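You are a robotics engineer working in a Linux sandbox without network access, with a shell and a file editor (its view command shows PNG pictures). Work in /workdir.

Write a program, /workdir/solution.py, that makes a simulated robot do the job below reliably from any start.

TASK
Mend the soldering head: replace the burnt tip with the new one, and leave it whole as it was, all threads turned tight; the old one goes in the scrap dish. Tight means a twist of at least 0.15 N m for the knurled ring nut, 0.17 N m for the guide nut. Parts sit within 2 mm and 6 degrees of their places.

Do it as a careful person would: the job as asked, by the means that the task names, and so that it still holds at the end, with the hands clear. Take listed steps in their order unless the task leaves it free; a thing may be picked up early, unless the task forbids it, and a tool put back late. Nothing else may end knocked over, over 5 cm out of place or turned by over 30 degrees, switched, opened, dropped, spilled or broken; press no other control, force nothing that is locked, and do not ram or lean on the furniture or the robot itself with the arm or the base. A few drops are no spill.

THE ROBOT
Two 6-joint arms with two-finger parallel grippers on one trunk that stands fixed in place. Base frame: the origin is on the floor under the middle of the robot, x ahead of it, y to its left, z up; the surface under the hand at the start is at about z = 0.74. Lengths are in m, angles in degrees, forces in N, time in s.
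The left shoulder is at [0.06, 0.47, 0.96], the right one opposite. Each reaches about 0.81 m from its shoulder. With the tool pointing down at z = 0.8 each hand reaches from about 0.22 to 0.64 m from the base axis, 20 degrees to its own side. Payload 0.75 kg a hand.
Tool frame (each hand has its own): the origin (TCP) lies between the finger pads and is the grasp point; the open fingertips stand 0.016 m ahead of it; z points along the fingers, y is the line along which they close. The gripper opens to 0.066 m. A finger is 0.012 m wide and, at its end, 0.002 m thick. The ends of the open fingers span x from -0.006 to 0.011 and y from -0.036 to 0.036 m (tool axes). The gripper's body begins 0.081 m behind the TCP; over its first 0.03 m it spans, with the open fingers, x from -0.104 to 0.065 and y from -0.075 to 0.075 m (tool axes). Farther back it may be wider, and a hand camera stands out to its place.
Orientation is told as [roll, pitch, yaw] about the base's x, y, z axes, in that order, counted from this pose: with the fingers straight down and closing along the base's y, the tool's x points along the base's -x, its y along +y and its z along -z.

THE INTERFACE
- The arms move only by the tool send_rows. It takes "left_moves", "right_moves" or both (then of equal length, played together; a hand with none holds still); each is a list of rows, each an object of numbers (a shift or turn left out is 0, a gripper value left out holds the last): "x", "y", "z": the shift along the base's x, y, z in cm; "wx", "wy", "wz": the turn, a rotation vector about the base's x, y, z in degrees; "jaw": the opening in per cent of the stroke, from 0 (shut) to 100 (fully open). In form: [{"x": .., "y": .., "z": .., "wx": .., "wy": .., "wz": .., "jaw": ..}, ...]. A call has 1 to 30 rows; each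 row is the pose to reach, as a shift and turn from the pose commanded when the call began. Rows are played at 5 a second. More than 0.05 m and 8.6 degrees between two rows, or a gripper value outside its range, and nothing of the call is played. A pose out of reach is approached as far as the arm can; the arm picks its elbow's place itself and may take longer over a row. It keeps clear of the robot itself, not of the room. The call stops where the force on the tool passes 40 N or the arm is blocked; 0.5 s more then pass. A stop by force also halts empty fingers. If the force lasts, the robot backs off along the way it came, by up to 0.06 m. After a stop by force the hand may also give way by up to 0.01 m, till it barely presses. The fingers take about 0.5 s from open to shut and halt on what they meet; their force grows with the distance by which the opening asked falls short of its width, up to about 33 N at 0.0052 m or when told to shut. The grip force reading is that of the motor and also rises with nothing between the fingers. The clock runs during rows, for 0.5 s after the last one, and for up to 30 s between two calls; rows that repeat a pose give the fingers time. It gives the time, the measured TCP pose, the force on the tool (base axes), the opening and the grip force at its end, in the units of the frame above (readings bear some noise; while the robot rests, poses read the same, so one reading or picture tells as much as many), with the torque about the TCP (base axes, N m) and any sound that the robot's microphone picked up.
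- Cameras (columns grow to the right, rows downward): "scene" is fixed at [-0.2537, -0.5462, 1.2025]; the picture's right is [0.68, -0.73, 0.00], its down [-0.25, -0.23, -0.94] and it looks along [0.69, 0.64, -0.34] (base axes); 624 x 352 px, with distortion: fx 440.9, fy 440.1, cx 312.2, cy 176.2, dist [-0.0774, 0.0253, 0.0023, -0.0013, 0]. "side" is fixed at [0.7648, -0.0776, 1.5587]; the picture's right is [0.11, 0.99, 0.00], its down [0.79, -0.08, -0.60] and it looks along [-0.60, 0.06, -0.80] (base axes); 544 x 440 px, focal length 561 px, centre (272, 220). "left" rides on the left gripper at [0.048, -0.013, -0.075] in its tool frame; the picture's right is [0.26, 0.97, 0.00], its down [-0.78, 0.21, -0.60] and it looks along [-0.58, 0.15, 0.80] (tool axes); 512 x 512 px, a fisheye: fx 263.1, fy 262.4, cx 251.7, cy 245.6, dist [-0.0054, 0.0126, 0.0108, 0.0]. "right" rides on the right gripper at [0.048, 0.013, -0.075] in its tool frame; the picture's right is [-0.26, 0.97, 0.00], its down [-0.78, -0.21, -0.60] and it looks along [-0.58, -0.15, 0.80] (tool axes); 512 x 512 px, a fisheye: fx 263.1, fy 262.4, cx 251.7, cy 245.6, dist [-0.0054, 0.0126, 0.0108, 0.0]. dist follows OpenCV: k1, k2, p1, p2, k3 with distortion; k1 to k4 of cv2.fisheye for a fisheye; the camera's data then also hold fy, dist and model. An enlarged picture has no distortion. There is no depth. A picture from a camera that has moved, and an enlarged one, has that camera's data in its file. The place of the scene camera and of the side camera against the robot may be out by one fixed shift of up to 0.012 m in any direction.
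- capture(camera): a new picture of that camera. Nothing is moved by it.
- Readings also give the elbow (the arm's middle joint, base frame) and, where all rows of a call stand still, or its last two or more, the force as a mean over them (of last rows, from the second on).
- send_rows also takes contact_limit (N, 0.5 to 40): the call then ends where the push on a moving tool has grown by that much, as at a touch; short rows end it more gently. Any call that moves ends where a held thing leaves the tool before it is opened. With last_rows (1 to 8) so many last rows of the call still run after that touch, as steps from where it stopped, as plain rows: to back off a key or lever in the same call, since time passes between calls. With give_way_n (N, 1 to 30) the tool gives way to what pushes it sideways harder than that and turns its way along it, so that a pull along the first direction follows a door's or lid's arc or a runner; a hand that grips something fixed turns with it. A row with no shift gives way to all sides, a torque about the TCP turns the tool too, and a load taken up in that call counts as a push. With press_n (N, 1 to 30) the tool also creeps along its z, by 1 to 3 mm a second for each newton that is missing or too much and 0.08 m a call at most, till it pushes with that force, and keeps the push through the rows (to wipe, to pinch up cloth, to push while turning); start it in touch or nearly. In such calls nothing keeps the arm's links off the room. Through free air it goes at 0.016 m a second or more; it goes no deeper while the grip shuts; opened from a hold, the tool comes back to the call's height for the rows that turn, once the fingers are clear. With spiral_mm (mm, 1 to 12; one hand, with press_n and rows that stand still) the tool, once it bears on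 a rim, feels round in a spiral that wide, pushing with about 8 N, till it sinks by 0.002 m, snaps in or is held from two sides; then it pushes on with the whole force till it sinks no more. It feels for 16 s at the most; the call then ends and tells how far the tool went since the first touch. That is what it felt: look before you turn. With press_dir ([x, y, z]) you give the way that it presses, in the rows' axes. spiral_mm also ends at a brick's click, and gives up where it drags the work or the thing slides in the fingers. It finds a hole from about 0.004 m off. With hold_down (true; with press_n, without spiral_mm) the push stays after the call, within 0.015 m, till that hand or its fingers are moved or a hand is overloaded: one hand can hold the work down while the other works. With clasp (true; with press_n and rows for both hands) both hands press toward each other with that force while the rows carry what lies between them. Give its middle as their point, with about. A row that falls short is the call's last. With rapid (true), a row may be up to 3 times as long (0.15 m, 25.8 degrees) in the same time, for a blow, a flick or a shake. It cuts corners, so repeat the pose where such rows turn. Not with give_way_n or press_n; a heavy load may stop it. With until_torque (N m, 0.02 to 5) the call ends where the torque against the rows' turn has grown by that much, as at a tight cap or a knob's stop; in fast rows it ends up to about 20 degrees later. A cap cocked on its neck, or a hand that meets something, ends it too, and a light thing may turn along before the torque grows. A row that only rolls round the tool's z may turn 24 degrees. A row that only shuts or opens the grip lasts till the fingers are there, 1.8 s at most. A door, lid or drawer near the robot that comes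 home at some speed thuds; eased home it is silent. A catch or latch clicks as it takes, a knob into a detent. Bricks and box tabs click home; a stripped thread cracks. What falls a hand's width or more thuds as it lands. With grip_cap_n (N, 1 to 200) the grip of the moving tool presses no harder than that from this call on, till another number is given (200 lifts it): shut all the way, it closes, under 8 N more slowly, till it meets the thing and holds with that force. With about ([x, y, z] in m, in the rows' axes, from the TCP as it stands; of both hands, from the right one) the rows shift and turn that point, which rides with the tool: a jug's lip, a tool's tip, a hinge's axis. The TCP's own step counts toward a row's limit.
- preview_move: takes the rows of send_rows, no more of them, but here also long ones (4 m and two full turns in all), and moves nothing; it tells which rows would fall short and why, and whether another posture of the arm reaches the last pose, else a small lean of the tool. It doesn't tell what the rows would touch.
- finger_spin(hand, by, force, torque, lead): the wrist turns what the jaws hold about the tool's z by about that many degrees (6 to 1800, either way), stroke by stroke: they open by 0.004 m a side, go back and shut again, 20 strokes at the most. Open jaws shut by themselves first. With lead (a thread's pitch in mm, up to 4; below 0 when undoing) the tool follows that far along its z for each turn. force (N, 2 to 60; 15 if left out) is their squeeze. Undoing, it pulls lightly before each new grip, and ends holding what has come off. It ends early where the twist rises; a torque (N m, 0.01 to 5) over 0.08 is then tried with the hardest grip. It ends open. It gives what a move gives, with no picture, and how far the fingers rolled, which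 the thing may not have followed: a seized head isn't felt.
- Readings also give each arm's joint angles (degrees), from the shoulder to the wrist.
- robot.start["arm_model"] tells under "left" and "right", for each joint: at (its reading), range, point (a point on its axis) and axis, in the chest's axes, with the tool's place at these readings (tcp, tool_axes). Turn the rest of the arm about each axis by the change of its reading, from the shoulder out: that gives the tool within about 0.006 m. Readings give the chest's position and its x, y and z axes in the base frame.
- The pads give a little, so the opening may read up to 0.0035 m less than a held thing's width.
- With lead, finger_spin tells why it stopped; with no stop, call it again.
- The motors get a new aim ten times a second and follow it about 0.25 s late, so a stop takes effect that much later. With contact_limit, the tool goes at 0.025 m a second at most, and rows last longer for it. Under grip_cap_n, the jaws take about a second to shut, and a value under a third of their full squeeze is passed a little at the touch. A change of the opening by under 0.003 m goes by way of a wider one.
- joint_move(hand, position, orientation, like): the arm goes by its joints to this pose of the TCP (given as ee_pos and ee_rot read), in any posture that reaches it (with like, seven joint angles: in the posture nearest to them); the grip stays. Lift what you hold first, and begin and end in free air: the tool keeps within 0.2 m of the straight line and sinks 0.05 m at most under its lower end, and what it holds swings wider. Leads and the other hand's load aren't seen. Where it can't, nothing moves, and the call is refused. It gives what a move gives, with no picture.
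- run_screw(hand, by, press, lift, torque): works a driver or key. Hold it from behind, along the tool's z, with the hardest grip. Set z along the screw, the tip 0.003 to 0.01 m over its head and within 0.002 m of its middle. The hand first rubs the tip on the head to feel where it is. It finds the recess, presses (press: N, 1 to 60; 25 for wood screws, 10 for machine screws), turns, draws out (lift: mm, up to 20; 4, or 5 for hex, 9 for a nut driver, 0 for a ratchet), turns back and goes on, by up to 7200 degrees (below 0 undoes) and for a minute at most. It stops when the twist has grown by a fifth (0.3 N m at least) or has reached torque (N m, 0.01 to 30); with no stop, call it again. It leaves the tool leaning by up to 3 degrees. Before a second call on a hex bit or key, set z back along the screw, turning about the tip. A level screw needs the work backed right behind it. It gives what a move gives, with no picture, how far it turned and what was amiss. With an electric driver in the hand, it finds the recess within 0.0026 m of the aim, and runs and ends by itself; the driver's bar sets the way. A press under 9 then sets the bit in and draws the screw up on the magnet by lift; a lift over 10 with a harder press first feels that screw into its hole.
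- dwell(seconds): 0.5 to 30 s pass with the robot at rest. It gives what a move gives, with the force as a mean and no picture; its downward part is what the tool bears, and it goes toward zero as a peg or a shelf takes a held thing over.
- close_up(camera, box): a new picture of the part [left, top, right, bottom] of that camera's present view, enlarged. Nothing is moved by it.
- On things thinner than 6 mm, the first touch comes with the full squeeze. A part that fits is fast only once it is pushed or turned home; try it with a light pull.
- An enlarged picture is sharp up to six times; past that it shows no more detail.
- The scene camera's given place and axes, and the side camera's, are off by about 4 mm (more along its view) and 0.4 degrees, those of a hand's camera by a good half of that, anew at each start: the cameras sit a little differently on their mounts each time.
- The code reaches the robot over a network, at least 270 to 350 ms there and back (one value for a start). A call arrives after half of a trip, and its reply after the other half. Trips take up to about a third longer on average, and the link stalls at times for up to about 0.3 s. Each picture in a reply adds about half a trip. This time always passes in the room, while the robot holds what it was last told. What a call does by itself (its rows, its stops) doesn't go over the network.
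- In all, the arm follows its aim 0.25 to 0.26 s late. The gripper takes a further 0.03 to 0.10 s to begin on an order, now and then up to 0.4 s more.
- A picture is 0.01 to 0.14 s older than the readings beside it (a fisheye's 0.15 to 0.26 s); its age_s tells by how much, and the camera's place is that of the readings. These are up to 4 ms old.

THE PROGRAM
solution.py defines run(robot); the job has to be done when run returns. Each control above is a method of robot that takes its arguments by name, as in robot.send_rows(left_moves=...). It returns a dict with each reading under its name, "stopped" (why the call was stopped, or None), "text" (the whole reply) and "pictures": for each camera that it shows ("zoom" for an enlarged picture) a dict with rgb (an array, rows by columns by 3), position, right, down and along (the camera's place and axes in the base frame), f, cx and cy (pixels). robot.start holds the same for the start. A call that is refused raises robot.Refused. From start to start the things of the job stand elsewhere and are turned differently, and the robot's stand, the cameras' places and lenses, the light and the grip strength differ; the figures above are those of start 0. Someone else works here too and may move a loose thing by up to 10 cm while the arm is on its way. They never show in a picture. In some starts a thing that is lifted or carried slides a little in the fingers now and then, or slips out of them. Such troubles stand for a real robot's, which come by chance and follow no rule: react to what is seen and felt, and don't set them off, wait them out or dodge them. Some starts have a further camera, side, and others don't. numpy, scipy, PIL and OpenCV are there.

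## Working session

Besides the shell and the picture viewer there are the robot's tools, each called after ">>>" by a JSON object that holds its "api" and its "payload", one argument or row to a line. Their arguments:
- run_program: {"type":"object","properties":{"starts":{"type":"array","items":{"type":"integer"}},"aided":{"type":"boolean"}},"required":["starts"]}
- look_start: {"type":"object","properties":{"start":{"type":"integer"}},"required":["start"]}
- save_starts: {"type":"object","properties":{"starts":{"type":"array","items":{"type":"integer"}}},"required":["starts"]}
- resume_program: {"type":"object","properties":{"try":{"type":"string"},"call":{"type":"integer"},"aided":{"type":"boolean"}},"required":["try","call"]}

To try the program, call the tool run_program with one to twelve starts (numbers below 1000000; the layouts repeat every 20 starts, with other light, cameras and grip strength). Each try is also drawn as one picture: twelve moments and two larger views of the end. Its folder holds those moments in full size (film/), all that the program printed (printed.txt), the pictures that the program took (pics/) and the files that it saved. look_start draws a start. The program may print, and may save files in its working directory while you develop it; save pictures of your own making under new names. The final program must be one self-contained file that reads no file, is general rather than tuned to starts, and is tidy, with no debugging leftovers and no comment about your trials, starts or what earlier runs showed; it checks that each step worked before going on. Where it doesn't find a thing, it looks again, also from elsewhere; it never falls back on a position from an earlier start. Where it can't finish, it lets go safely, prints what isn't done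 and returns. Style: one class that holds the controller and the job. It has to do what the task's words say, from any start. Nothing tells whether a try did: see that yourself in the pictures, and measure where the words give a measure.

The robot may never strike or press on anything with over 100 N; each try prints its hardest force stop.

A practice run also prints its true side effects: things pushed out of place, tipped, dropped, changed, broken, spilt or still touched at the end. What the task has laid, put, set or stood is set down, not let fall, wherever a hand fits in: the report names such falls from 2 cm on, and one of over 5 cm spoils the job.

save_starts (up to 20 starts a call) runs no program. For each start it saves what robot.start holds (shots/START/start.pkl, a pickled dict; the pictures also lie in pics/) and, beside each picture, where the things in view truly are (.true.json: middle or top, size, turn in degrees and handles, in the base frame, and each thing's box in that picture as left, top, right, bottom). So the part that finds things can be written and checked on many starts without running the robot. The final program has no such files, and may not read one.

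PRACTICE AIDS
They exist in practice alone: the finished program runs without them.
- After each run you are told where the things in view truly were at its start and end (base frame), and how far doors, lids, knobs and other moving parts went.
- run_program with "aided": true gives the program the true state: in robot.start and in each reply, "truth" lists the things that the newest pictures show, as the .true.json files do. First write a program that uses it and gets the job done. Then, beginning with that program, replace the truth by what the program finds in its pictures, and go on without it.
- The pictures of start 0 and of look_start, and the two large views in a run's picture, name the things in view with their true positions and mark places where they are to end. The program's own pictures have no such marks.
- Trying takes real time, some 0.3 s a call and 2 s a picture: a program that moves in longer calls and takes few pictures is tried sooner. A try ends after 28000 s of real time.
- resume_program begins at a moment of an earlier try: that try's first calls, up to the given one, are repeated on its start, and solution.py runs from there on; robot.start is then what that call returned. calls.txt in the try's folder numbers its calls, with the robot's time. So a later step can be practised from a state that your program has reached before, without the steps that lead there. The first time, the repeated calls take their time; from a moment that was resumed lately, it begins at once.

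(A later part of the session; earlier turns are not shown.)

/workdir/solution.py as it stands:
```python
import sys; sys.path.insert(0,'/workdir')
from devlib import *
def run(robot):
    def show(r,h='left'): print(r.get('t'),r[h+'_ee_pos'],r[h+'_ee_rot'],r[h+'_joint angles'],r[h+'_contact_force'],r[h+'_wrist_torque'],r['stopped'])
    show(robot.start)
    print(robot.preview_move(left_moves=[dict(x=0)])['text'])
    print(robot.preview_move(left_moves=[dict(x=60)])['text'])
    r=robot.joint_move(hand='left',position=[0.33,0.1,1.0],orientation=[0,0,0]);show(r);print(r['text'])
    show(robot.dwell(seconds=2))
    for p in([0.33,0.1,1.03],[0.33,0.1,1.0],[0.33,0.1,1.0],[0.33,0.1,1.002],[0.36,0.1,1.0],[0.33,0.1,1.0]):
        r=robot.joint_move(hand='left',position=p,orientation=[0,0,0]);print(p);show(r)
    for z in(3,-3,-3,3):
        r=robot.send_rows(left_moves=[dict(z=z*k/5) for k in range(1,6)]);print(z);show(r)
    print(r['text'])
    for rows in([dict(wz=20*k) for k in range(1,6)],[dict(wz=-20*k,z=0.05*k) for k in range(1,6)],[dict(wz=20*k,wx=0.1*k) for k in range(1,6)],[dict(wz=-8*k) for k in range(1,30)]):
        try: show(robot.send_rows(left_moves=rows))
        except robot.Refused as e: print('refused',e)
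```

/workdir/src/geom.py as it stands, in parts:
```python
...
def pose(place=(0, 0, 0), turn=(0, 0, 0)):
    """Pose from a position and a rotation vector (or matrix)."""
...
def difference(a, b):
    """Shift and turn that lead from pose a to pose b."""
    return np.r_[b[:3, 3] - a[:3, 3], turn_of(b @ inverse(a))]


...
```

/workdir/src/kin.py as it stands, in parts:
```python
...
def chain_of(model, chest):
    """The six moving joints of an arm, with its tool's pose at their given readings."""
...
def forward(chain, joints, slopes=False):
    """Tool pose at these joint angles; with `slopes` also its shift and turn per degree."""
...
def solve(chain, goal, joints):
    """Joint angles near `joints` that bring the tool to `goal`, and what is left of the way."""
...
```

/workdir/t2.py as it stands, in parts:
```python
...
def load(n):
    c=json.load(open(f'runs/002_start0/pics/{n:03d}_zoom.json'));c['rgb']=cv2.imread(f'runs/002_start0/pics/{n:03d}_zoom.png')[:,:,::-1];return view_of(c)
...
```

```bash
cd /workdir && cat > t7.py <<'EOF'
from kitmodel import *
exec(open('src/kin.py').read())
import pickle
from scipy.optimize import least_squares
np.set_printoptions(linewidth=200,suppress=True,precision=2)
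out=pickle.load(open('true006.pkl','rb'))
for run,res in out.items():
    log,am,O=pickle.load(open(f'runs/{run}/log.pkl','rb'))
    for H in('left','right'):
        ch=chain_of(am[H],np.array([0,0,960.]))
        R=[(solve(ch,T,np.array(r[h+'_joint angles'])[ch.moving])[0],Tt) for i,h,T,Tt,told,C,r,a in res if h==H]
        def f(x):
            o=[difference(pose(x[6:9])@forward(ch,q+x[:6])@pose(x[9:12],x[12:15]),Tt)*[1,1,1,2,2,2] for q,Tt in R]
            return np.r_[np.ravel(o),x[:6]*.05,x[6:9]*.05,x[9:12]*.05,x[12:15]*.7]
        s=least_squares(f,np.zeros(15));x=s.x;e=s.fun[:-15].reshape(-1,6)/[1,1,1,2,2,2]
        print(run,H,'dq',x[:6],'kit',x[6:9],'mount',x[9:],'\n    rms',e.std(0),'max',abs(e).max(0))
EOF
OMP_NUM_THREADS=1 python t7.py
```

```text
006_start0 left dq [-0.38 -0.46  0.03  1.06 -0.22  2.45] kit [-2.14 -0.99 -4.3 ] mount [ 0.93 -0.15 -0.9   0.07  0.02 -0.01] 
    rms [0.21 0.12 0.22 0.06 0.1  0.06] max [0.82 0.3  0.67 0.13 0.16 0.16]
006_start0 right dq [-0.7   0.1  -0.46  0.95  0.46 -2.65] kit [-1.3  -1.78 -1.14] mount [ 0.26  1.53  2.79 -0.11  0.36 -0.01] 
    rms [0.13 0.15 0.27 0.07 0.04 0.02] max [0.27 0.3  0.66 0.12 0.08 0.05]
006_start2 left dq [ 0.75 -0.09  0.59 -1.66 -2.85  1.82] kit [-6.04 -2.23  0.56] mount [ 2.93  0.09 -2.82 -0.09  0.11 -0.01] 
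    rms [0.14 0.23 0.36 0.1  0.14 0.04] max [0.32 0.58 1.02 0.22 0.24 0.11]
006_start2 right dq [-0.42  0.65 -0.59  0.97  1.26  1.47] kit [ 1.68 -3.09 -0.06] mount [-0.98 -3.09  0.64  0.12  0.36  0.01] 
    rms [0.14 0.2  0.19 0.09 0.05 0.03] max [0.36 0.46 0.3  0.15 0.14 0.05]
006_start24 left dq [ 0.84 -0.56  0.09 -2.7   2.27 -1.02] kit [ 6.29 -3.57 -4.25] mount [ 2.02  0.26 -4.78 -0.01  0.04  0.01] 
    rms [0.21 0.17 0.29 0.08 0.14 0.11] max [0.67 0.49 0.84 0.27 0.23 0.25]
006_start24 right dq [-0.59 -0.51  0.25  1.5   0.68  6.12] kit [ 1.39  1.7  -0.21] mount [ 4.65 -1.4  -1.49 -0.35  0.32  0.03] 
    rms [0.2  0.11 0.21 0.08 0.03 0.02] max [0.39 0.26 0.47 0.15 0.07 0.04]
```

```bash
cd /workdir
cat > exp1.py <<'EOF'
import sys; sys.path.insert(0,'/workdir')
exec(open('/workdir/src/geom.py').read()+open('/workdir/src/kin.py').read())
import pickle
np.set_printoptions(linewidth=200,suppress=True,precision=2)
DOWN=np.diag([-1.,1,-1])
def rpy(*a): return Rotation.from_euler('xyz',a,degrees=True).as_matrix()@DOWN
class C:
    def __init__(s,robot,h):
        s.robot=robot;s.h=h;s.chain=chain_of(robot.start['arm_model'][h],np.array([0,0,960.]));s.sense(robot.start);s.log=[]
        s.bias=np.array([0,-.85,-.4,0,0,0]);s.band=np.array([.15,.72,.45,.18,.25,.18]);s.way=np.zeros(6)
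    def sense(s,r):
        h=s.h;s.r=r;s.read=pose(np.array(r[h+'_ee_pos'])*1000,rpy(*r[h+'_ee_rot']))
        s.q=solve(s.chain,s.read,np.array(r[h+'_joint angles'])[s.chain.moving])[0]
    def jm(s,p,a):
        s.sense(s.robot.joint_move(hand=s.h,position=[x/1000 for x in p],orientation=list(a)))
        s.aim=solve(s.chain,pose(p,rpy(*a)),s.q)[0]
    def send(s,aims):
        T0=forward(s.chain,s.aim)
        rows=[dict(zip(('x','y','z','wx','wy','wz'),map(float,difference(T0,forward(s.chain,a))*[.1,.1,.1,1,1,1]))) for a in aims]
        s.sense(s.robot.send_rows(**{s.h+'_moves':rows}));s.aim=aims[-1].copy()
    def step(s,dq,n=3,hold=1,relax=True):
        way=np.sign(dq);q0=s.q.copy();edge=s.bias+way*s.band
        aims=[q0+edge]+[q0+edge+dq*(0.5-0.5*np.cos(np.pi*(k+1)/n)) for k in range(n)]
        aims+=[aims[-1]]*hold;peak=aims[-1]
        if relax:aims.append(q0+dq+s.bias)
        s.send(aims)
        s.log.append(dict(kind='step',q0=q0,dq=dq,peak=peak,aim=s.aim,q=s.q,hold=hold,relax=relax,n=n))
        print('want',dq,'miss',s.q-q0-dq,'edge',peak-s.q)
    def dwell(s,t):
        q0=s.q.copy();s.sense(s.robot.dwell(seconds=t));print('  dwell',t,'drift',s.q-q0,'lag',s.aim-q0)
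        s.log.append(dict(kind='dwell',q0=q0,q=s.q,aim=s.aim,t=t))
def run(robot):
    c=C(robot,'left');rng=np.random.default_rng(0)
    for p in((350,90,960),(400,40,900),(330,300,820)):
        if p[2]<950: c.jm((p[0],p[1],980),(0,0,0))
        if p==(400,40,900): p=(400,40,950)
        c.jm(p,(0,0,0));print('at',p,c.q)
        c.dwell(2);c.dwell(4);c.dwell(8);c.dwell(8)
        for size,hold in((.1,1),(.3,1),(1,1),(.3,3),(1,3)):
            print('size',size,'hold',hold)
            for sg in(1,1,-1,-1,1):
                c.step(sg*size*np.array([1,-1,1,1,-1,1.]),hold=hold)
            c.dwell(3)
    pickle.dump(c.log,open('log.pkl','wb'))
EOF
cp exp1.py solution.py
```

```text
(no output)
```

>>> {"api": "run_program", "payload": {
  "starts": [2],
  "aided": true
}}

```text
start 2: the program ran to its end; ended at 318 s after 107 calls; force stops 0; side effects: none; picture: runs/008_start2/film.png
truly, at the start (base frame, m): new tip middle [0.4, -0.09, 0.778], turned -90.0 degrees; tip sleeve middle [0.35, 0.09, 0.852], turned -90.0 degrees; wire guide middle [0.35, 0.048, 0.878], turned -90.0 degrees; knurled ring nut middle [0.35, 0.09, 0.833], turned -90.0 degrees; guide nut middle [0.35, 0.02, 0.865], turned -90.0 degrees; burnt tip middle [0.35, 0.09, 0.862], turned -90.0 degrees; scrap dish top [0.33, -0.123, 0.752], turned 86.0 degrees; service stand middle [0.35, 0.09, 0.809], turned -90.0 degrees; brown kit board middle [0.35, 0.07, 0.751], turned -90.0 degrees; scrap dish middle [0.33, -0.123, 0.758], turned 86.0 degrees; soldering head leaflet middle [0.613, -0.011, 0.873], turned -93.0 degrees
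truly, at the end (base frame, m): new tip middle [0.4, -0.09, 0.778], turned -90.0 degrees; tip sleeve middle [0.35, 0.09, 0.852], turned -90.0 degrees; wire guide middle [0.35, 0.048, 0.878], turned -90.0 degrees; knurled ring nut middle [0.35, 0.09, 0.833], turned -90.0 degrees; guide nut middle [0.35, 0.02, 0.865], turned -90.0 degrees; burnt tip middle [0.35, 0.09, 0.862], turned -90.0 degrees; scrap dish top [0.33, -0.123, 0.752], turned 86.0 degrees; service stand middle [0.35, 0.09, 0.809], turned -90.0 degrees; brown kit board middle [0.35, 0.07, 0.751], turned -90.0 degrees; scrap dish middle [0.33, -0.123, 0.758], turned 86.0 degrees; soldering head leaflet middle [0.613, -0.011, 0.873], turned -93.0 degrees
ge [-0.05 -0.38 -0.54 -0.2   0.23  0.1 ]
want [-0.3  0.3 -0.3 -0.3  0.3 -0.3] miss [-0.27  0.05 -0.18  0.09  0.16 -0.52] edge [ 0.12 -0.18 -0.67 -0.27  0.09  0.34]
want [ 0.3 -0.3  0.3  0.3 -0.3  0.3] miss [-0.08 -0.11 -0.06  0.13 -0.19 -0.  ] edge [ 0.23 -1.46  0.11  0.05 -0.06  0.18]
  dwell 3 drift [ 0.01 -0.01 -0.05 -0.12  0.11  0.  ] lag [ 0.08 -0.74 -0.34 -0.13  0.19  0.  ]
size 1 hold 1
want [ 1. -1.  1.  1. -1.  1.] miss [ 0.18 -0.22  0.13  0.04 -0.01  0.19] edge [-0.03 -1.35 -0.08  0.14 -0.24 -0.01]
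want [ 1. -1.  1.  1. -1.  1.] miss [ 0.09 -0.07 -0.1   0.04 -0.1  -0.22] edge [ 0.06 -1.5   0.15  0.14 -0.15  0.4 ]
want [-1.  1. -1. -1.  1. -1.] miss [-0.01 -0.01 -0.01  0.18 -0.04 -0.17] edge [-0.14 -0.12 -0.84 -0.36  0.29 -0.01]
want [-1.  1. -1. -1.  1. -1.] miss [-0.21 -0.01 -0.25 -0.09  0.12  0.21] edge [ 0.06 -0.12 -0.6  -0.09  0.13 -0.39]
want [ 1. -1.  1.  1. -1.  1.] miss [ 0.19  0.03 -0.25 -0.29  0.    0.54] edge [-0.04 -1.6   0.3   0.47 -0.25 -0.36]
  dwell 3 drift [-0.01 -0.01 -0.03  0.08  0.13  0.03] lag [-0.19 -0.88 -0.15  0.29 -0.   -0.54]
size 0.3 hold 3
want [ 0.3 -0.3  0.3  0.3 -0.3  0.3] miss [ 0.08 -0.02 -0.2   0.18 -0.21  0.1 ] edge [ 0.07 -1.55  0.25  0.   -0.04  0.08]
want [ 0.3 -0.3  0.3  0.3 -0.3  0.3] miss [-0.11 -0.05  0.04  0.12 -0.16 -0.14] edge [ 0.26 -1.52  0.01  0.06 -0.09  0.32]
want [-0.3  0.3 -0.3 -0.3  0.3 -0.3] miss [-0.06  0.05 -0.29  0.03  0.35 -0.34] edge [-0.09 -0.18 -0.56 -0.21 -0.1   0.16]
want [-0.3  0.3 -0.3 -0.3  0.3 -0.3] miss [ 0.09 -0.01 -0.11 -0.03 -0.   -0.16] edge [-0.24 -0.12 -0.74 -0.15  0.25 -0.02]
want [ 0.3 -0.3  0.3  0.3 -0.3  0.3] miss [-0.18 -0.02 -0.    0.11 -0.14 -0.  ] edge [ 0.33 -1.55  0.05  0.07 -0.11  0.18]
  dwell 3 drift [ 0.11 -0.04  0.03 -0.13  0.07  0.11] lag [ 0.18 -0.83 -0.4  -0.11  0.14  0.  ]
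size 1 hold 3
want [ 1. -1.  1.  1. -1.  1.] miss [-0.01 -0.07 -0.09 -0.06 -0.12  0.03] edge [ 0.16 -1.5   0.14  0.24 -0.13  0.15]
want [ 1. -1.  1.  1. -1.  1.] miss [-0.03  0.01  0.04 -0.15 -0.37  0.25] edge [ 0.18 -1.58  0.01  0.33  0.12 -0.07]
want [-1.  1. -1. -1.  1. -1.] miss [ 0.05 -0.27  0.16  0.11  0.07 -0.02] edge [-0.2   0.14 -1.01 -0.29  0.18 -0.16]
want [-1.  1. -1. -1.  1. -1.] miss [ 0.    0.07 -0.11 -0.18  0.08  0.13] edge [-0.15 -0.2  -0.74  0.    0.17 -0.31]
want [ 1. -1.  1.  1. -1.  1.] miss [-0.04 -0.   -0.12  0.12  0.01 -0.32] edge [ 0.19 -1.57  0.17  0.06 -0.26  0.5 ]
  dwell 3 drift [ 0.   -0.04  0.03 -0.01  0.01  0.11] lag [ 0.04 -0.85 -0.28 -0.12 -0.01  0.32]
```

```bash
cd /workdir && head -75 runs/008_start2/printed.txt | cut -c1-200
```

```text
at (350, 90, 960) [52.94 25.35 74.68 -0.02 81.21 52.48]
  dwell 2 drift [-0.1   0.03 -0.07 -0.02 -0.1   0.01] lag [-0.3  -0.15 -1.01  0.05 -0.06  0.1 ]
  dwell 4 drift [ 0.01  0.08 -0.14 -0.08 -0.01  0.03] lag [-0.2  -0.18 -0.94  0.07  0.04  0.1 ]
  dwell 8 drift [-0.04  0.05 -0.03  0.06 -0.1  -0.05] lag [-0.21 -0.26 -0.8   0.15  0.04  0.07]
  dwell 8 drift [-0.02  0.1  -0.08  0.   -0.02  0.08] lag [-0.17 -0.32 -0.77  0.09  0.15  0.12]
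size 0.1 hold 1
want [ 0.1 -0.1  0.1  0.1 -0.1  0.1] miss [0.04 0.09 0.21 0.   0.   0.12] edge [ 0.11 -1.66 -0.16  0.18 -0.25  0.06]
want [ 0.1 -0.1  0.1  0.1 -0.1  0.1] miss [ 0.03  0.07  0.15 -0.1  -0.11 -0.07] edge [ 0.12 -1.64 -0.1   0.28 -0.14  0.25]
want [-0.1  0.1 -0.1 -0.1  0.1 -0.1] miss [-0.07  0.08  0.18 -0.01 -0.06 -0.05] edge [-0.08 -0.21 -1.03 -0.17  0.31 -0.13]
want [-0.1  0.1 -0.1 -0.1  0.1 -0.1] miss [-0.07  0.22 -0.13  0.07  0.18 -0.07] edge [-0.08 -0.35 -0.72 -0.25  0.07 -0.11]
want [ 0.1 -0.1  0.1  0.1 -0.1  0.1] miss [ 0.01  0.04  0.68  0.   -0.42 -0.02] edge [ 0.14 -1.61 -0.63  0.18  0.17  0.2 ]
  dwell 3 drift [-0.01 -0.04 -0.11 -0.02  0.01 -0.  ] lag [-0.01 -0.89 -1.08 -0.    0.42  0.02]
size 0.3 hold 1
want [ 0.3 -0.3  0.3  0.3 -0.3  0.3] miss [ 0.09  0.32  0.08 -0.13  0.02  0.06] edge [ 0.06 -1.89 -0.03  0.31 -0.27  0.12]
want [ 0.3 -0.3  0.3  0.3 -0.3  0.3] miss [ 0.05  0.22  0.37  0.16 -0.21 -0.15] edge [ 0.1  -1.79 -0.32  0.02 -0.04  0.33]
want [-0.3  0.3 -0.3 -0.3  0.3 -0.3] miss [-0.02  0.06 -0.05  0.06  0.15 -0.08] edge [-0.13 -0.19 -0.8  -0.24  0.1  -0.1 ]
want [-0.3  0.3 -0.3 -0.3  0.3 -0.3] miss [-0.    0.25 -0.27  0.06  0.18  0.04] edge [-0.15 -0.38 -0.58 -0.24  0.07 -0.22]
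want [ 0.3 -0.3  0.3  0.3 -0.3  0.3] miss [ 0.15  0.32 -0.08 -0.11  0.18  0.11] edge [ 0.   -1.89  0.13  0.29 -0.43  0.07]
  dwell 3 drift [ 0.02 -0.04 -0.02 -0.09 -0.   -0.07] lag [-0.15 -1.17 -0.32  0.11 -0.18 -0.11]
size 1 hold 1
want [ 1. -1.  1.  1. -1.  1.] miss [ 0.04  0.63  0.03  0.01 -0.1  -0.06] edge [ 0.11 -2.2   0.02  0.17 -0.15  0.24]
want [ 1. -1.  1.  1. -1.  1.] miss [ 0.04  0.3   0.35 -0.19 -0.38 -0.14] edge [ 0.11 -1.87 -0.3   0.37  0.13  0.32]
want [-1.  1. -1. -1.  1. -1.] miss [-0.11  0.08 -0.17  0.05  0.33 -0.01] edge [-0.04 -0.21 -0.68 -0.23 -0.08 -0.17]
want [-1.  1. -1. -1.  1. -1.] miss [ 0.08  0.15  0.02 -0.06  0.13 -0.04] edge [-0.23 -0.28 -0.87 -0.12  0.12 -0.14]
want [ 1. -1.  1.  1. -1.  1.] miss [-0.03  0.55 -0.08  0.04 -0.05  0.26] edge [ 0.18 -2.12  0.13  0.14 -0.2  -0.08]
  dwell 3 drift [ 0.01 -0.02 -0.    0.    0.02  0.01] lag [ 0.03 -1.4  -0.32 -0.04  0.05 -0.26]
size 0.3 hold 3
want [ 0.3 -0.3  0.3  0.3 -0.3  0.3] miss [ 0.09  0.21  0.42  0.18 -0.26 -0.03] edge [ 0.06 -1.78 -0.37  0.    0.01  0.21]
want [ 0.3 -0.3  0.3  0.3 -0.3  0.3] miss [ 0.01  0.24  0.4  -0.1  -0.24  0.05] edge [ 0.14 -1.81 -0.35  0.28 -0.01  0.13]
want [-0.3  0.3 -0.3 -0.3  0.3 -0.3] miss [ 0.17  0.08 -0.01  0.01  0.18  0.13] edge [-0.32 -0.21 -0.84 -0.19  0.07 -0.31]
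want [-0.3  0.3 -0.3 -0.3  0.3 -0.3] miss [ 0.15  0.03  0.23  0.01 -0.01  0.19] edge [-0.3  -0.16 -1.08 -0.19  0.26 -0.37]
want [ 0.3 -0.3  0.3  0.3 -0.3  0.3] miss [ 0.05  0.22  0.42  0.18 -0.28 -0.18] edge [ 0.1  -1.79 -0.37  0.    0.03  0.36]
  dwell 3 drift [-0.03 -0.11  0.07 -0.03 -0.1  -0.01] lag [-0.05 -1.07 -0.82 -0.18  0.28  0.18]
size 1 hold 3
want [ 1. -1.  1.  1. -1.  1.] miss [ 0.03  0.24  0.32  0.08 -0.07  0.25] edge [ 0.12 -1.81 -0.27  0.1  -0.18 -0.07]
want [ 1. -1.  1.  1. -1.  1.] miss [ 0.14  0.37 -0.02 -0.13  0.21  0.4 ] edge [ 0.01 -1.94  0.07  0.31 -0.46 -0.22]
want [-1.  1. -1. -1.  1. -1.] miss [ 0.02  0.13 -0.04 -0.12  0.11  0.08] edge [-0.17 -0.26 -0.81 -0.06  0.14 -0.26]
want [-1.  1. -1. -1.  1. -1.] miss [-0.05 -0.11  0.31  0.01 -0.13 -0.24] edge [-0.1  -0.02 -1.16 -0.19  0.38  0.06]
want [ 1. -1.  1.  1. -1.  1.] miss [ 0.05  0.32  0.38 -0.06 -0.32  0.2 ] edge [ 0.1  -1.89 -0.33  0.24  0.07 -0.02]
  dwell 3 drift [-0.03 -0.06 -0.09  0.02  0.29 -0.04] lag [-0.05 -1.17 -0.78  0.06  0.32 -0.2 ]
at (400, 40, 950) [51.75 44.14 44.75 -0.01 92.49 51.9 ]
  dwell 2 drift [-0.02  0.01  0.35  0.02 -0.22 -0.02] lag [-0.09 -1.06 -0.01  0.05 -0.3  -0.28]
  dwell 4 drift [ 0.   -0.    0.02  0.   -0.02 -0.  ] lag [-0.08 -1.06 -0.36  0.03 -0.08 -0.27]
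  dwell 8 drift [ 0.01 -0.08  0.16 -0.08 -0.14  0.01] lag [-0.08 -1.06 -0.38  0.03 -0.06 -0.27]
  dwell 8 drift [ 0.  -0.   0.  -0.  -0.  -0.1] lag [-0.09 -0.98 -0.54  0.11  0.08 -0.28]
size 0.1 hold 1
want [ 0.1 -0.1  0.1  0.1 -0.1  0.1] miss [ 0.02  0.08  0.8   0.02 -0.44  0.12] edge [ 0.13 -1.65 -0.75  0.16  0.19  0.06]
want [ 0.1 -0.1  0.1  0.1 -0.1  0.1] miss [ 0.06  0.09  0.22  0.06 -0.09  0.05] edge [ 0.09 -1.66 -0.17  0.12 -0.16  0.13]
want [-0.1  0.1 -0.1 -0.1  0.1 -0.1] miss [-0.04  0.15  0.12 -0.01 -0.07  0.05] edge [-0.11 -0.28 -0.97 -0.17  0.32 -0.23]
want [-0.1  0.1 -0.1 -0.1  0.1 -0.1] miss [-0.06  0.22 -0.09  0.    0.21 -0.17] edge [-0.09 -0.35 -0.76 -0.18  0.04 -0.01]
want [ 0.1 -0.1  0.1  0.1 -0.1  0.1] miss [ 0.01  0.13 -0.03 -0.03 -0.08  0.02] edge [ 0.14 -1.7   0.08  0.21 -0.17  0.16]
  dwell 3 drift [-0.02  0.05 -0.61 -0.    0.56 -0.02] lag [-0.01 -0.98 -0.37  0.03  0.08 -0.02]
size 0.3 hold 1
want [ 0.3 -0.3  0.3  0.3 -0.3  0.3] miss [ 0.01  0.23  0.48 -0.03 -0.09  0.1 ] edge [ 0.14 -1.8  -0.43  0.21 -0.16  0.08]
want [ 0.3 -0.3  0.3  0.3 -0.3  0.3] miss [ 0.13  0.19  0.21 -0.13 -0.12  0.23] edge [ 0.02 -1.76 -0.16  0.31 -0.13 -0.05]
want [-0.3  0.3 -0.3 -0.3  0.3 -0.3] miss [ 0.07  0.36 -0.29  0.03  0.3   0.16] edge [-0.22 -0.49 -0.56 -0.21 -0.05 -0.34]
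want [-0.3  0.3 -0.3 -0.3  0.3 -0.3] miss [-0.02  0.45  0.18  0.09 -0.19 -0.05] edge [-0.13 -0.58 -1.03 -0.27  0.44 -0.13]
want [ 0.3 -0.3  0.3  0.3 -0.3  0.3] miss [ 0.07  0.3   0.24 -0.11 -0.12  0.16] edge [ 0.08 -1.87 -0.19  0.29 -0.13  0.02]
  dwell 3 drift [ 0.04  0.05 -0.35 -0.06  0.37  0.04] lag [-0.07 -1.15 -0.64  0.11  0.12 -0.16]
size 1 hold 1
want [ 1. -1.  1.  1. -1.  1.] miss [ 0.02  0.64  1.16  0.16 -0.75 -0.03] edge [ 0.13 -2.21 -1.11  0.02  0.5   0.21]
want [ 1. -1.  1.  1. -1.  1.] miss [-0.09  0.46  0.8  -0.25 -0.55 -0.05] edge [ 0.24 -2.03 -0.75  0.43  0.3   0.23]
want [-1.  1. -1. -1.  1. -1.] miss [ 0.08 -0.07  0.4  -0.11 -0.2   0.11] edge [-0.23 -0.06 -1.25 -0.07  0.45 -0.29]
want [-1.  1. -1. -1.  1. -1.] miss [-0.17  0.24  0.14  0.   -0.02 -0.17] edge [ 0.02 -0.37 -0.99 -0.18  0.27 -0.01]
want [ 1. -1.  1.  1. -1.  1.] miss [ 0.05  0.53  0.16  0.13 -0.07 -0.12] edge [ 0.1  -2.1  -0.11  0.05 -0.18  0.3 ]
  dwell 3 drift [ 0.01 -0.06 -0.06 -0.08  0.05  0.02] lag [-0.05 -1.38 -0.56 -0.13  0.07  0.12]
size 0.3 hold 3
want [ 0.3 -0.3  0.3  0.3 -0.3  0.3] miss [ 0.05  0.3  -0.25 -0.03  0.28  0.13] edge [ 0.1  -1.87  0.3   0.21 -0.53  0.05]
want [ 0.3 -0.3  0.3  0.3 -0.3  0.3] miss [ 0.01  0.21 -0.25 -0.15  0.17  0.01] edge [ 0.14 -1.78  0.3   0.33 -0.42  0.17]
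want [-0.3  0.3 -0.3 -0.3  0.3 -0.3] miss [-0.05  0.14 -0.13 -0.17  0.13 -0.03] edge [-0.1  -0.27 -0.72 -0.01  0.12 -0.15]
want [-0.3  0.3 -0.3 -0.3  0.3 -0.3] miss [ 0.02  0.36 -0.43  0.15  0.43 -0.01] edge [-0.17 -0.49 -0.42 -0.33 -0.18 -0.17]
want [ 0.3 -0.3  0.3  0.3 -0.3  0.3] miss [ 0.08  0.25 -0.04 -0.05 -0.02  0.07] edge [ 0.07 -1.82  0.09  0.23 -0.23  0.11]
  dwell 3 drift [-0.    0.03 -0.1  -0.    0.07 -0.  ] lag [-0.08 -1.1  -0.36  0.05  0.02 -0.07]
size 1 hold 3
want [ 1. -1.  1.  1. -1.  1.] miss [-0.88  0.52  0.39 -0.37 -0.23 -0.73] edge [ 1.03 -2.09 -0.34  0.55 -0.02  0.91]
```

```bash
cd /workdir && head -12 runs/008_start2/calls.txt | cut -c1-300; cat > exp2.py <<'EOF'
exec(open('/workdir/exp1.py').read().split('def run')[0])
def run(robot):
    robot.joint_move(hand='right',position=[0.3,-0.33,1.05],orientation=[0,0,0])
    c=C(robot,'left')
    def show(tag):
        r=c.r;print('%-8s %6.1f'%(tag,r['t']),np.array(r['left_joint angles'])[c.chain.moving],c.q,'aim',c.aim,np.array(r['left_ee_pos'])*1000,r['left_ee_rot'],r['left_contact_force'],r['left_wrist_torque'])
    def dw(n):
        for i in range(n): c.sense(robot.dwell(seconds=0.5));show('dwell')
    c.jm((380,60,950),(0,0,0));show('jm');dw(4)
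    for j,d in((2,.2),(2,.2),(2,.2),(2,.2),(2,.2),(2,.2),(2,.2),(2,-.3),(2,-.3),(2,-.3),(2,-.3),(2,-.3),(2,-.3),(2,-.3),(1,-.4),(1,-.4),(1,-.4),(1,-.4),(1,-.4),(1,-.4),(1,.4),(1,.4),(1,.4),(1,.4),(1,.4),(1,.4)):
        c.send([c.aim+d*np.eye(6)[j]]);show(f'{j} {d}');dw(1)
    dw(5)
    for sg in(1,1,-1,-1,1):
        c.step(sg*np.array([1,-1,1,1,-1,1.]),relax=False);show('step');dw(3)
    for sg in(1,1,-1,-1,1):
        c.step(sg*np.array([1,-1,1,1,-1,1.]),relax=True);show('step');dw(3)
EOF
cp exp2.py solution.py
```

```text
1 1.3 s joint_move
2 4.2 s dwell
3 9.2 s dwell
4 18.1 s dwell
5 27.1 s dwell
6 29.2 s send_rows
7 31.3 s send_rows
8 33.5 s send_rows
9 35.6 s send_rows
10 37.7 s send_rows
11 41.7 s dwell
12 43.9 s send_rows
```

>>> {"api": "run_program", "payload": {
  "starts": [2],
  "aided": true
}}

```text
start 2: the program ran to its end; ended at 146 s after 103 calls; force stops 0; side effects: none; picture: runs/009_start2/film.png
truly, at the start (base frame, m): new tip middle [0.4, -0.09, 0.778], turned -90.0 degrees; tip sleeve middle [0.35, 0.09, 0.852], turned -90.0 degrees; wire guide middle [0.35, 0.048, 0.878], turned -90.0 degrees; knurled ring nut middle [0.35, 0.09, 0.833], turned -90.0 degrees; guide nut middle [0.35, 0.02, 0.865], turned -90.0 degrees; burnt tip middle [0.35, 0.09, 0.862], turned -90.0 degrees; scrap dish top [0.33, -0.123, 0.752], turned 86.0 degrees; service stand middle [0.35, 0.09, 0.809], turned -90.0 degrees; brown kit board middle [0.35, 0.07, 0.751], turned -90.0 degrees; scrap dish middle [0.33, -0.123, 0.758], turned 86.0 degrees; soldering head leaflet middle [0.613, -0.011, 0.873], turned -93.0 degrees
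truly, at the end (base frame, m): new tip middle [0.4, -0.09, 0.778], turned -90.0 degrees; tip sleeve middle [0.35, 0.09, 0.852], turned -90.0 degrees; wire guide middle [0.35, 0.048, 0.878], turned -90.0 degrees; knurled ring nut middle [0.35, 0.09, 0.833], turned -90.0 degrees; guide nut middle [0.35, 0.02, 0.865], turned -90.0 degrees; burnt tip middle [0.35, 0.09, 0.862], turned -90.0 degrees; scrap dish top [0.33, -0.123, 0.752], turned 87.0 degrees; service stand middle [0.35, 0.09, 0.809], turned -90.0 degrees; brown kit board middle [0.35, 0.07, 0.751], turned -90.0 degrees; scrap dish middle [0.33, -0.123, 0.758], turned 87.0 degrees; soldering head leaflet middle [0.613, -0.011, 0.873], turned -93.0 degrees
.3, 2.8, 0.1] [-1.9, -1.3, 0.0] [0.09, 0.17, 0.09]
dwell     129.8 [55.2 36.4 61.9  2.2 83.5 55. ] [55.22 36.41 61.91  2.24 83.46 54.98] aim [54.59 35.48 61.35  1.97 83.48 54.36] [348.4  41.2 923.1] [0.2, 2.8, 0.1] [1.3, -3.6, 0.6] [0.22, 0.09, 0.04]
dwell     131.2 [55.2 36.4 61.9  2.2 83.5 54.9] [55.22 36.4  61.95  2.23 83.44 54.87] aim [54.59 35.48 61.35  1.97 83.48 54.36] [348.4  41.3 923. ] [0.2, 2.8, 0.0] [0.0, -3.7, 1.1] [0.17, 0.14, 0.08]
dwell     132.7 [55.2 36.4 62.   2.2 83.5 54.9] [55.23 36.39 61.98  2.23 83.43 54.88] aim [54.59 35.48 61.35  1.97 83.48 54.36] [348.3  41.3 923. ] [0.2, 2.8, 0.0] [0.3, -3.3, 1.2] [0.17, 0.12, 0.08]
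want [-1.  1. -1. -1.  1. -1.] miss [ 1.11 -0.12 -0.07  0.6   0.27  0.86] edge [-1.26 -0.01 -0.78 -0.78 -0.02 -1.04]
step      134.8 [55.3 37.3 61.   1.8 84.6 54.7] [55.34 37.27 60.91  1.84 84.7  54.74] aim [54.23 36.54 60.58  1.23 84.43 53.88] [348.3  41.9 920.6] [1.3, 3.1, -0.3] [-1.6, -2.0, 2.8] [0.17, 0.15, 0.13]
dwell     136.2 [55.3 37.2 61.   1.8 84.6 54.7] [55.35 37.25 60.93  1.83 84.69 54.65] aim [54.23 36.54 60.58  1.23 84.43 53.88] [348.2  41.9 920.6] [1.3, 3.1, -0.4] [-1.8, -1.6, 2.4] [0.11, 0.16, 0.12]
dwell     137.6 [55.3 37.2 61.   1.8 84.6 54.7] [55.37 37.22 61.    1.75 84.59 54.68] aim [54.23 36.54 60.58  1.23 84.43 53.88] [348.3  41.9 920.5] [1.3, 3.0, -0.4] [-1.9, -2.6, 3.4] [0.17, 0.17, 0.13]
dwell     139.1 [55.3 37.2 61.   1.8 84.5 54.7] [55.35 37.15 61.12  1.81 84.46 54.65] aim [54.23 36.54 60.58  1.23 84.43 53.88] [348.3  41.9 920.5] [1.2, 3.0, -0.4] [-1.4, -2.2, 2.2] [0.11, 0.17, 0.12]
want [ 1. -1.  1.  1. -1.  1.] miss [ 0.17  0.58  0.23  0.1  -0.12  0.1 ] edge [-0.02 -2.15 -0.18  0.08 -0.13  0.08]
step      141.2 [56.5 36.7 62.4  2.9 83.3 55.7] [56.52 36.73 62.35  2.91 83.34 55.75] aim [56.35 35.3  61.72  2.81 83.46 55.65] [335.8  34.9 918.1] [0.4, 3.7, -0.3] [4.5, -5.5, 0.0] [0.07, 0.11, -0.02]
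dwell     142.6 [56.5 36.7 62.4  2.9 83.3 55.7] [56.52 36.72 62.32  2.91 83.37 55.76] aim [56.35 35.3  61.72  2.81 83.46 55.65] [335.8  34.9 918.3] [0.4, 3.7, -0.3] [3.5, -5.5, -0.2] [0.08, 0.08, 0.03]
dwell     144.1 [56.5 36.7 62.4  2.9 83.3 55.7] [56.52 36.72 62.31  2.91 83.39 55.76] aim [56.35 35.3  61.72  2.81 83.46 55.65] [335.8  34.9 918.4] [0.4, 3.7, -0.3] [3.9, -5.2, 0.5] [0.07, 0.06, -0.01]
dwell     145.5 [56.5 36.6 62.4  2.9 83.3 55.7] [56.54 36.65 62.4   2.82 83.32 55.79] aim [56.35 35.3  61.72  2.81 83.46 55.65] [335.8  35.  918.6] [0.4, 3.6, -0.3] [2.7, -4.2, -0.2] [0.06, 0.05, 0.0]
```

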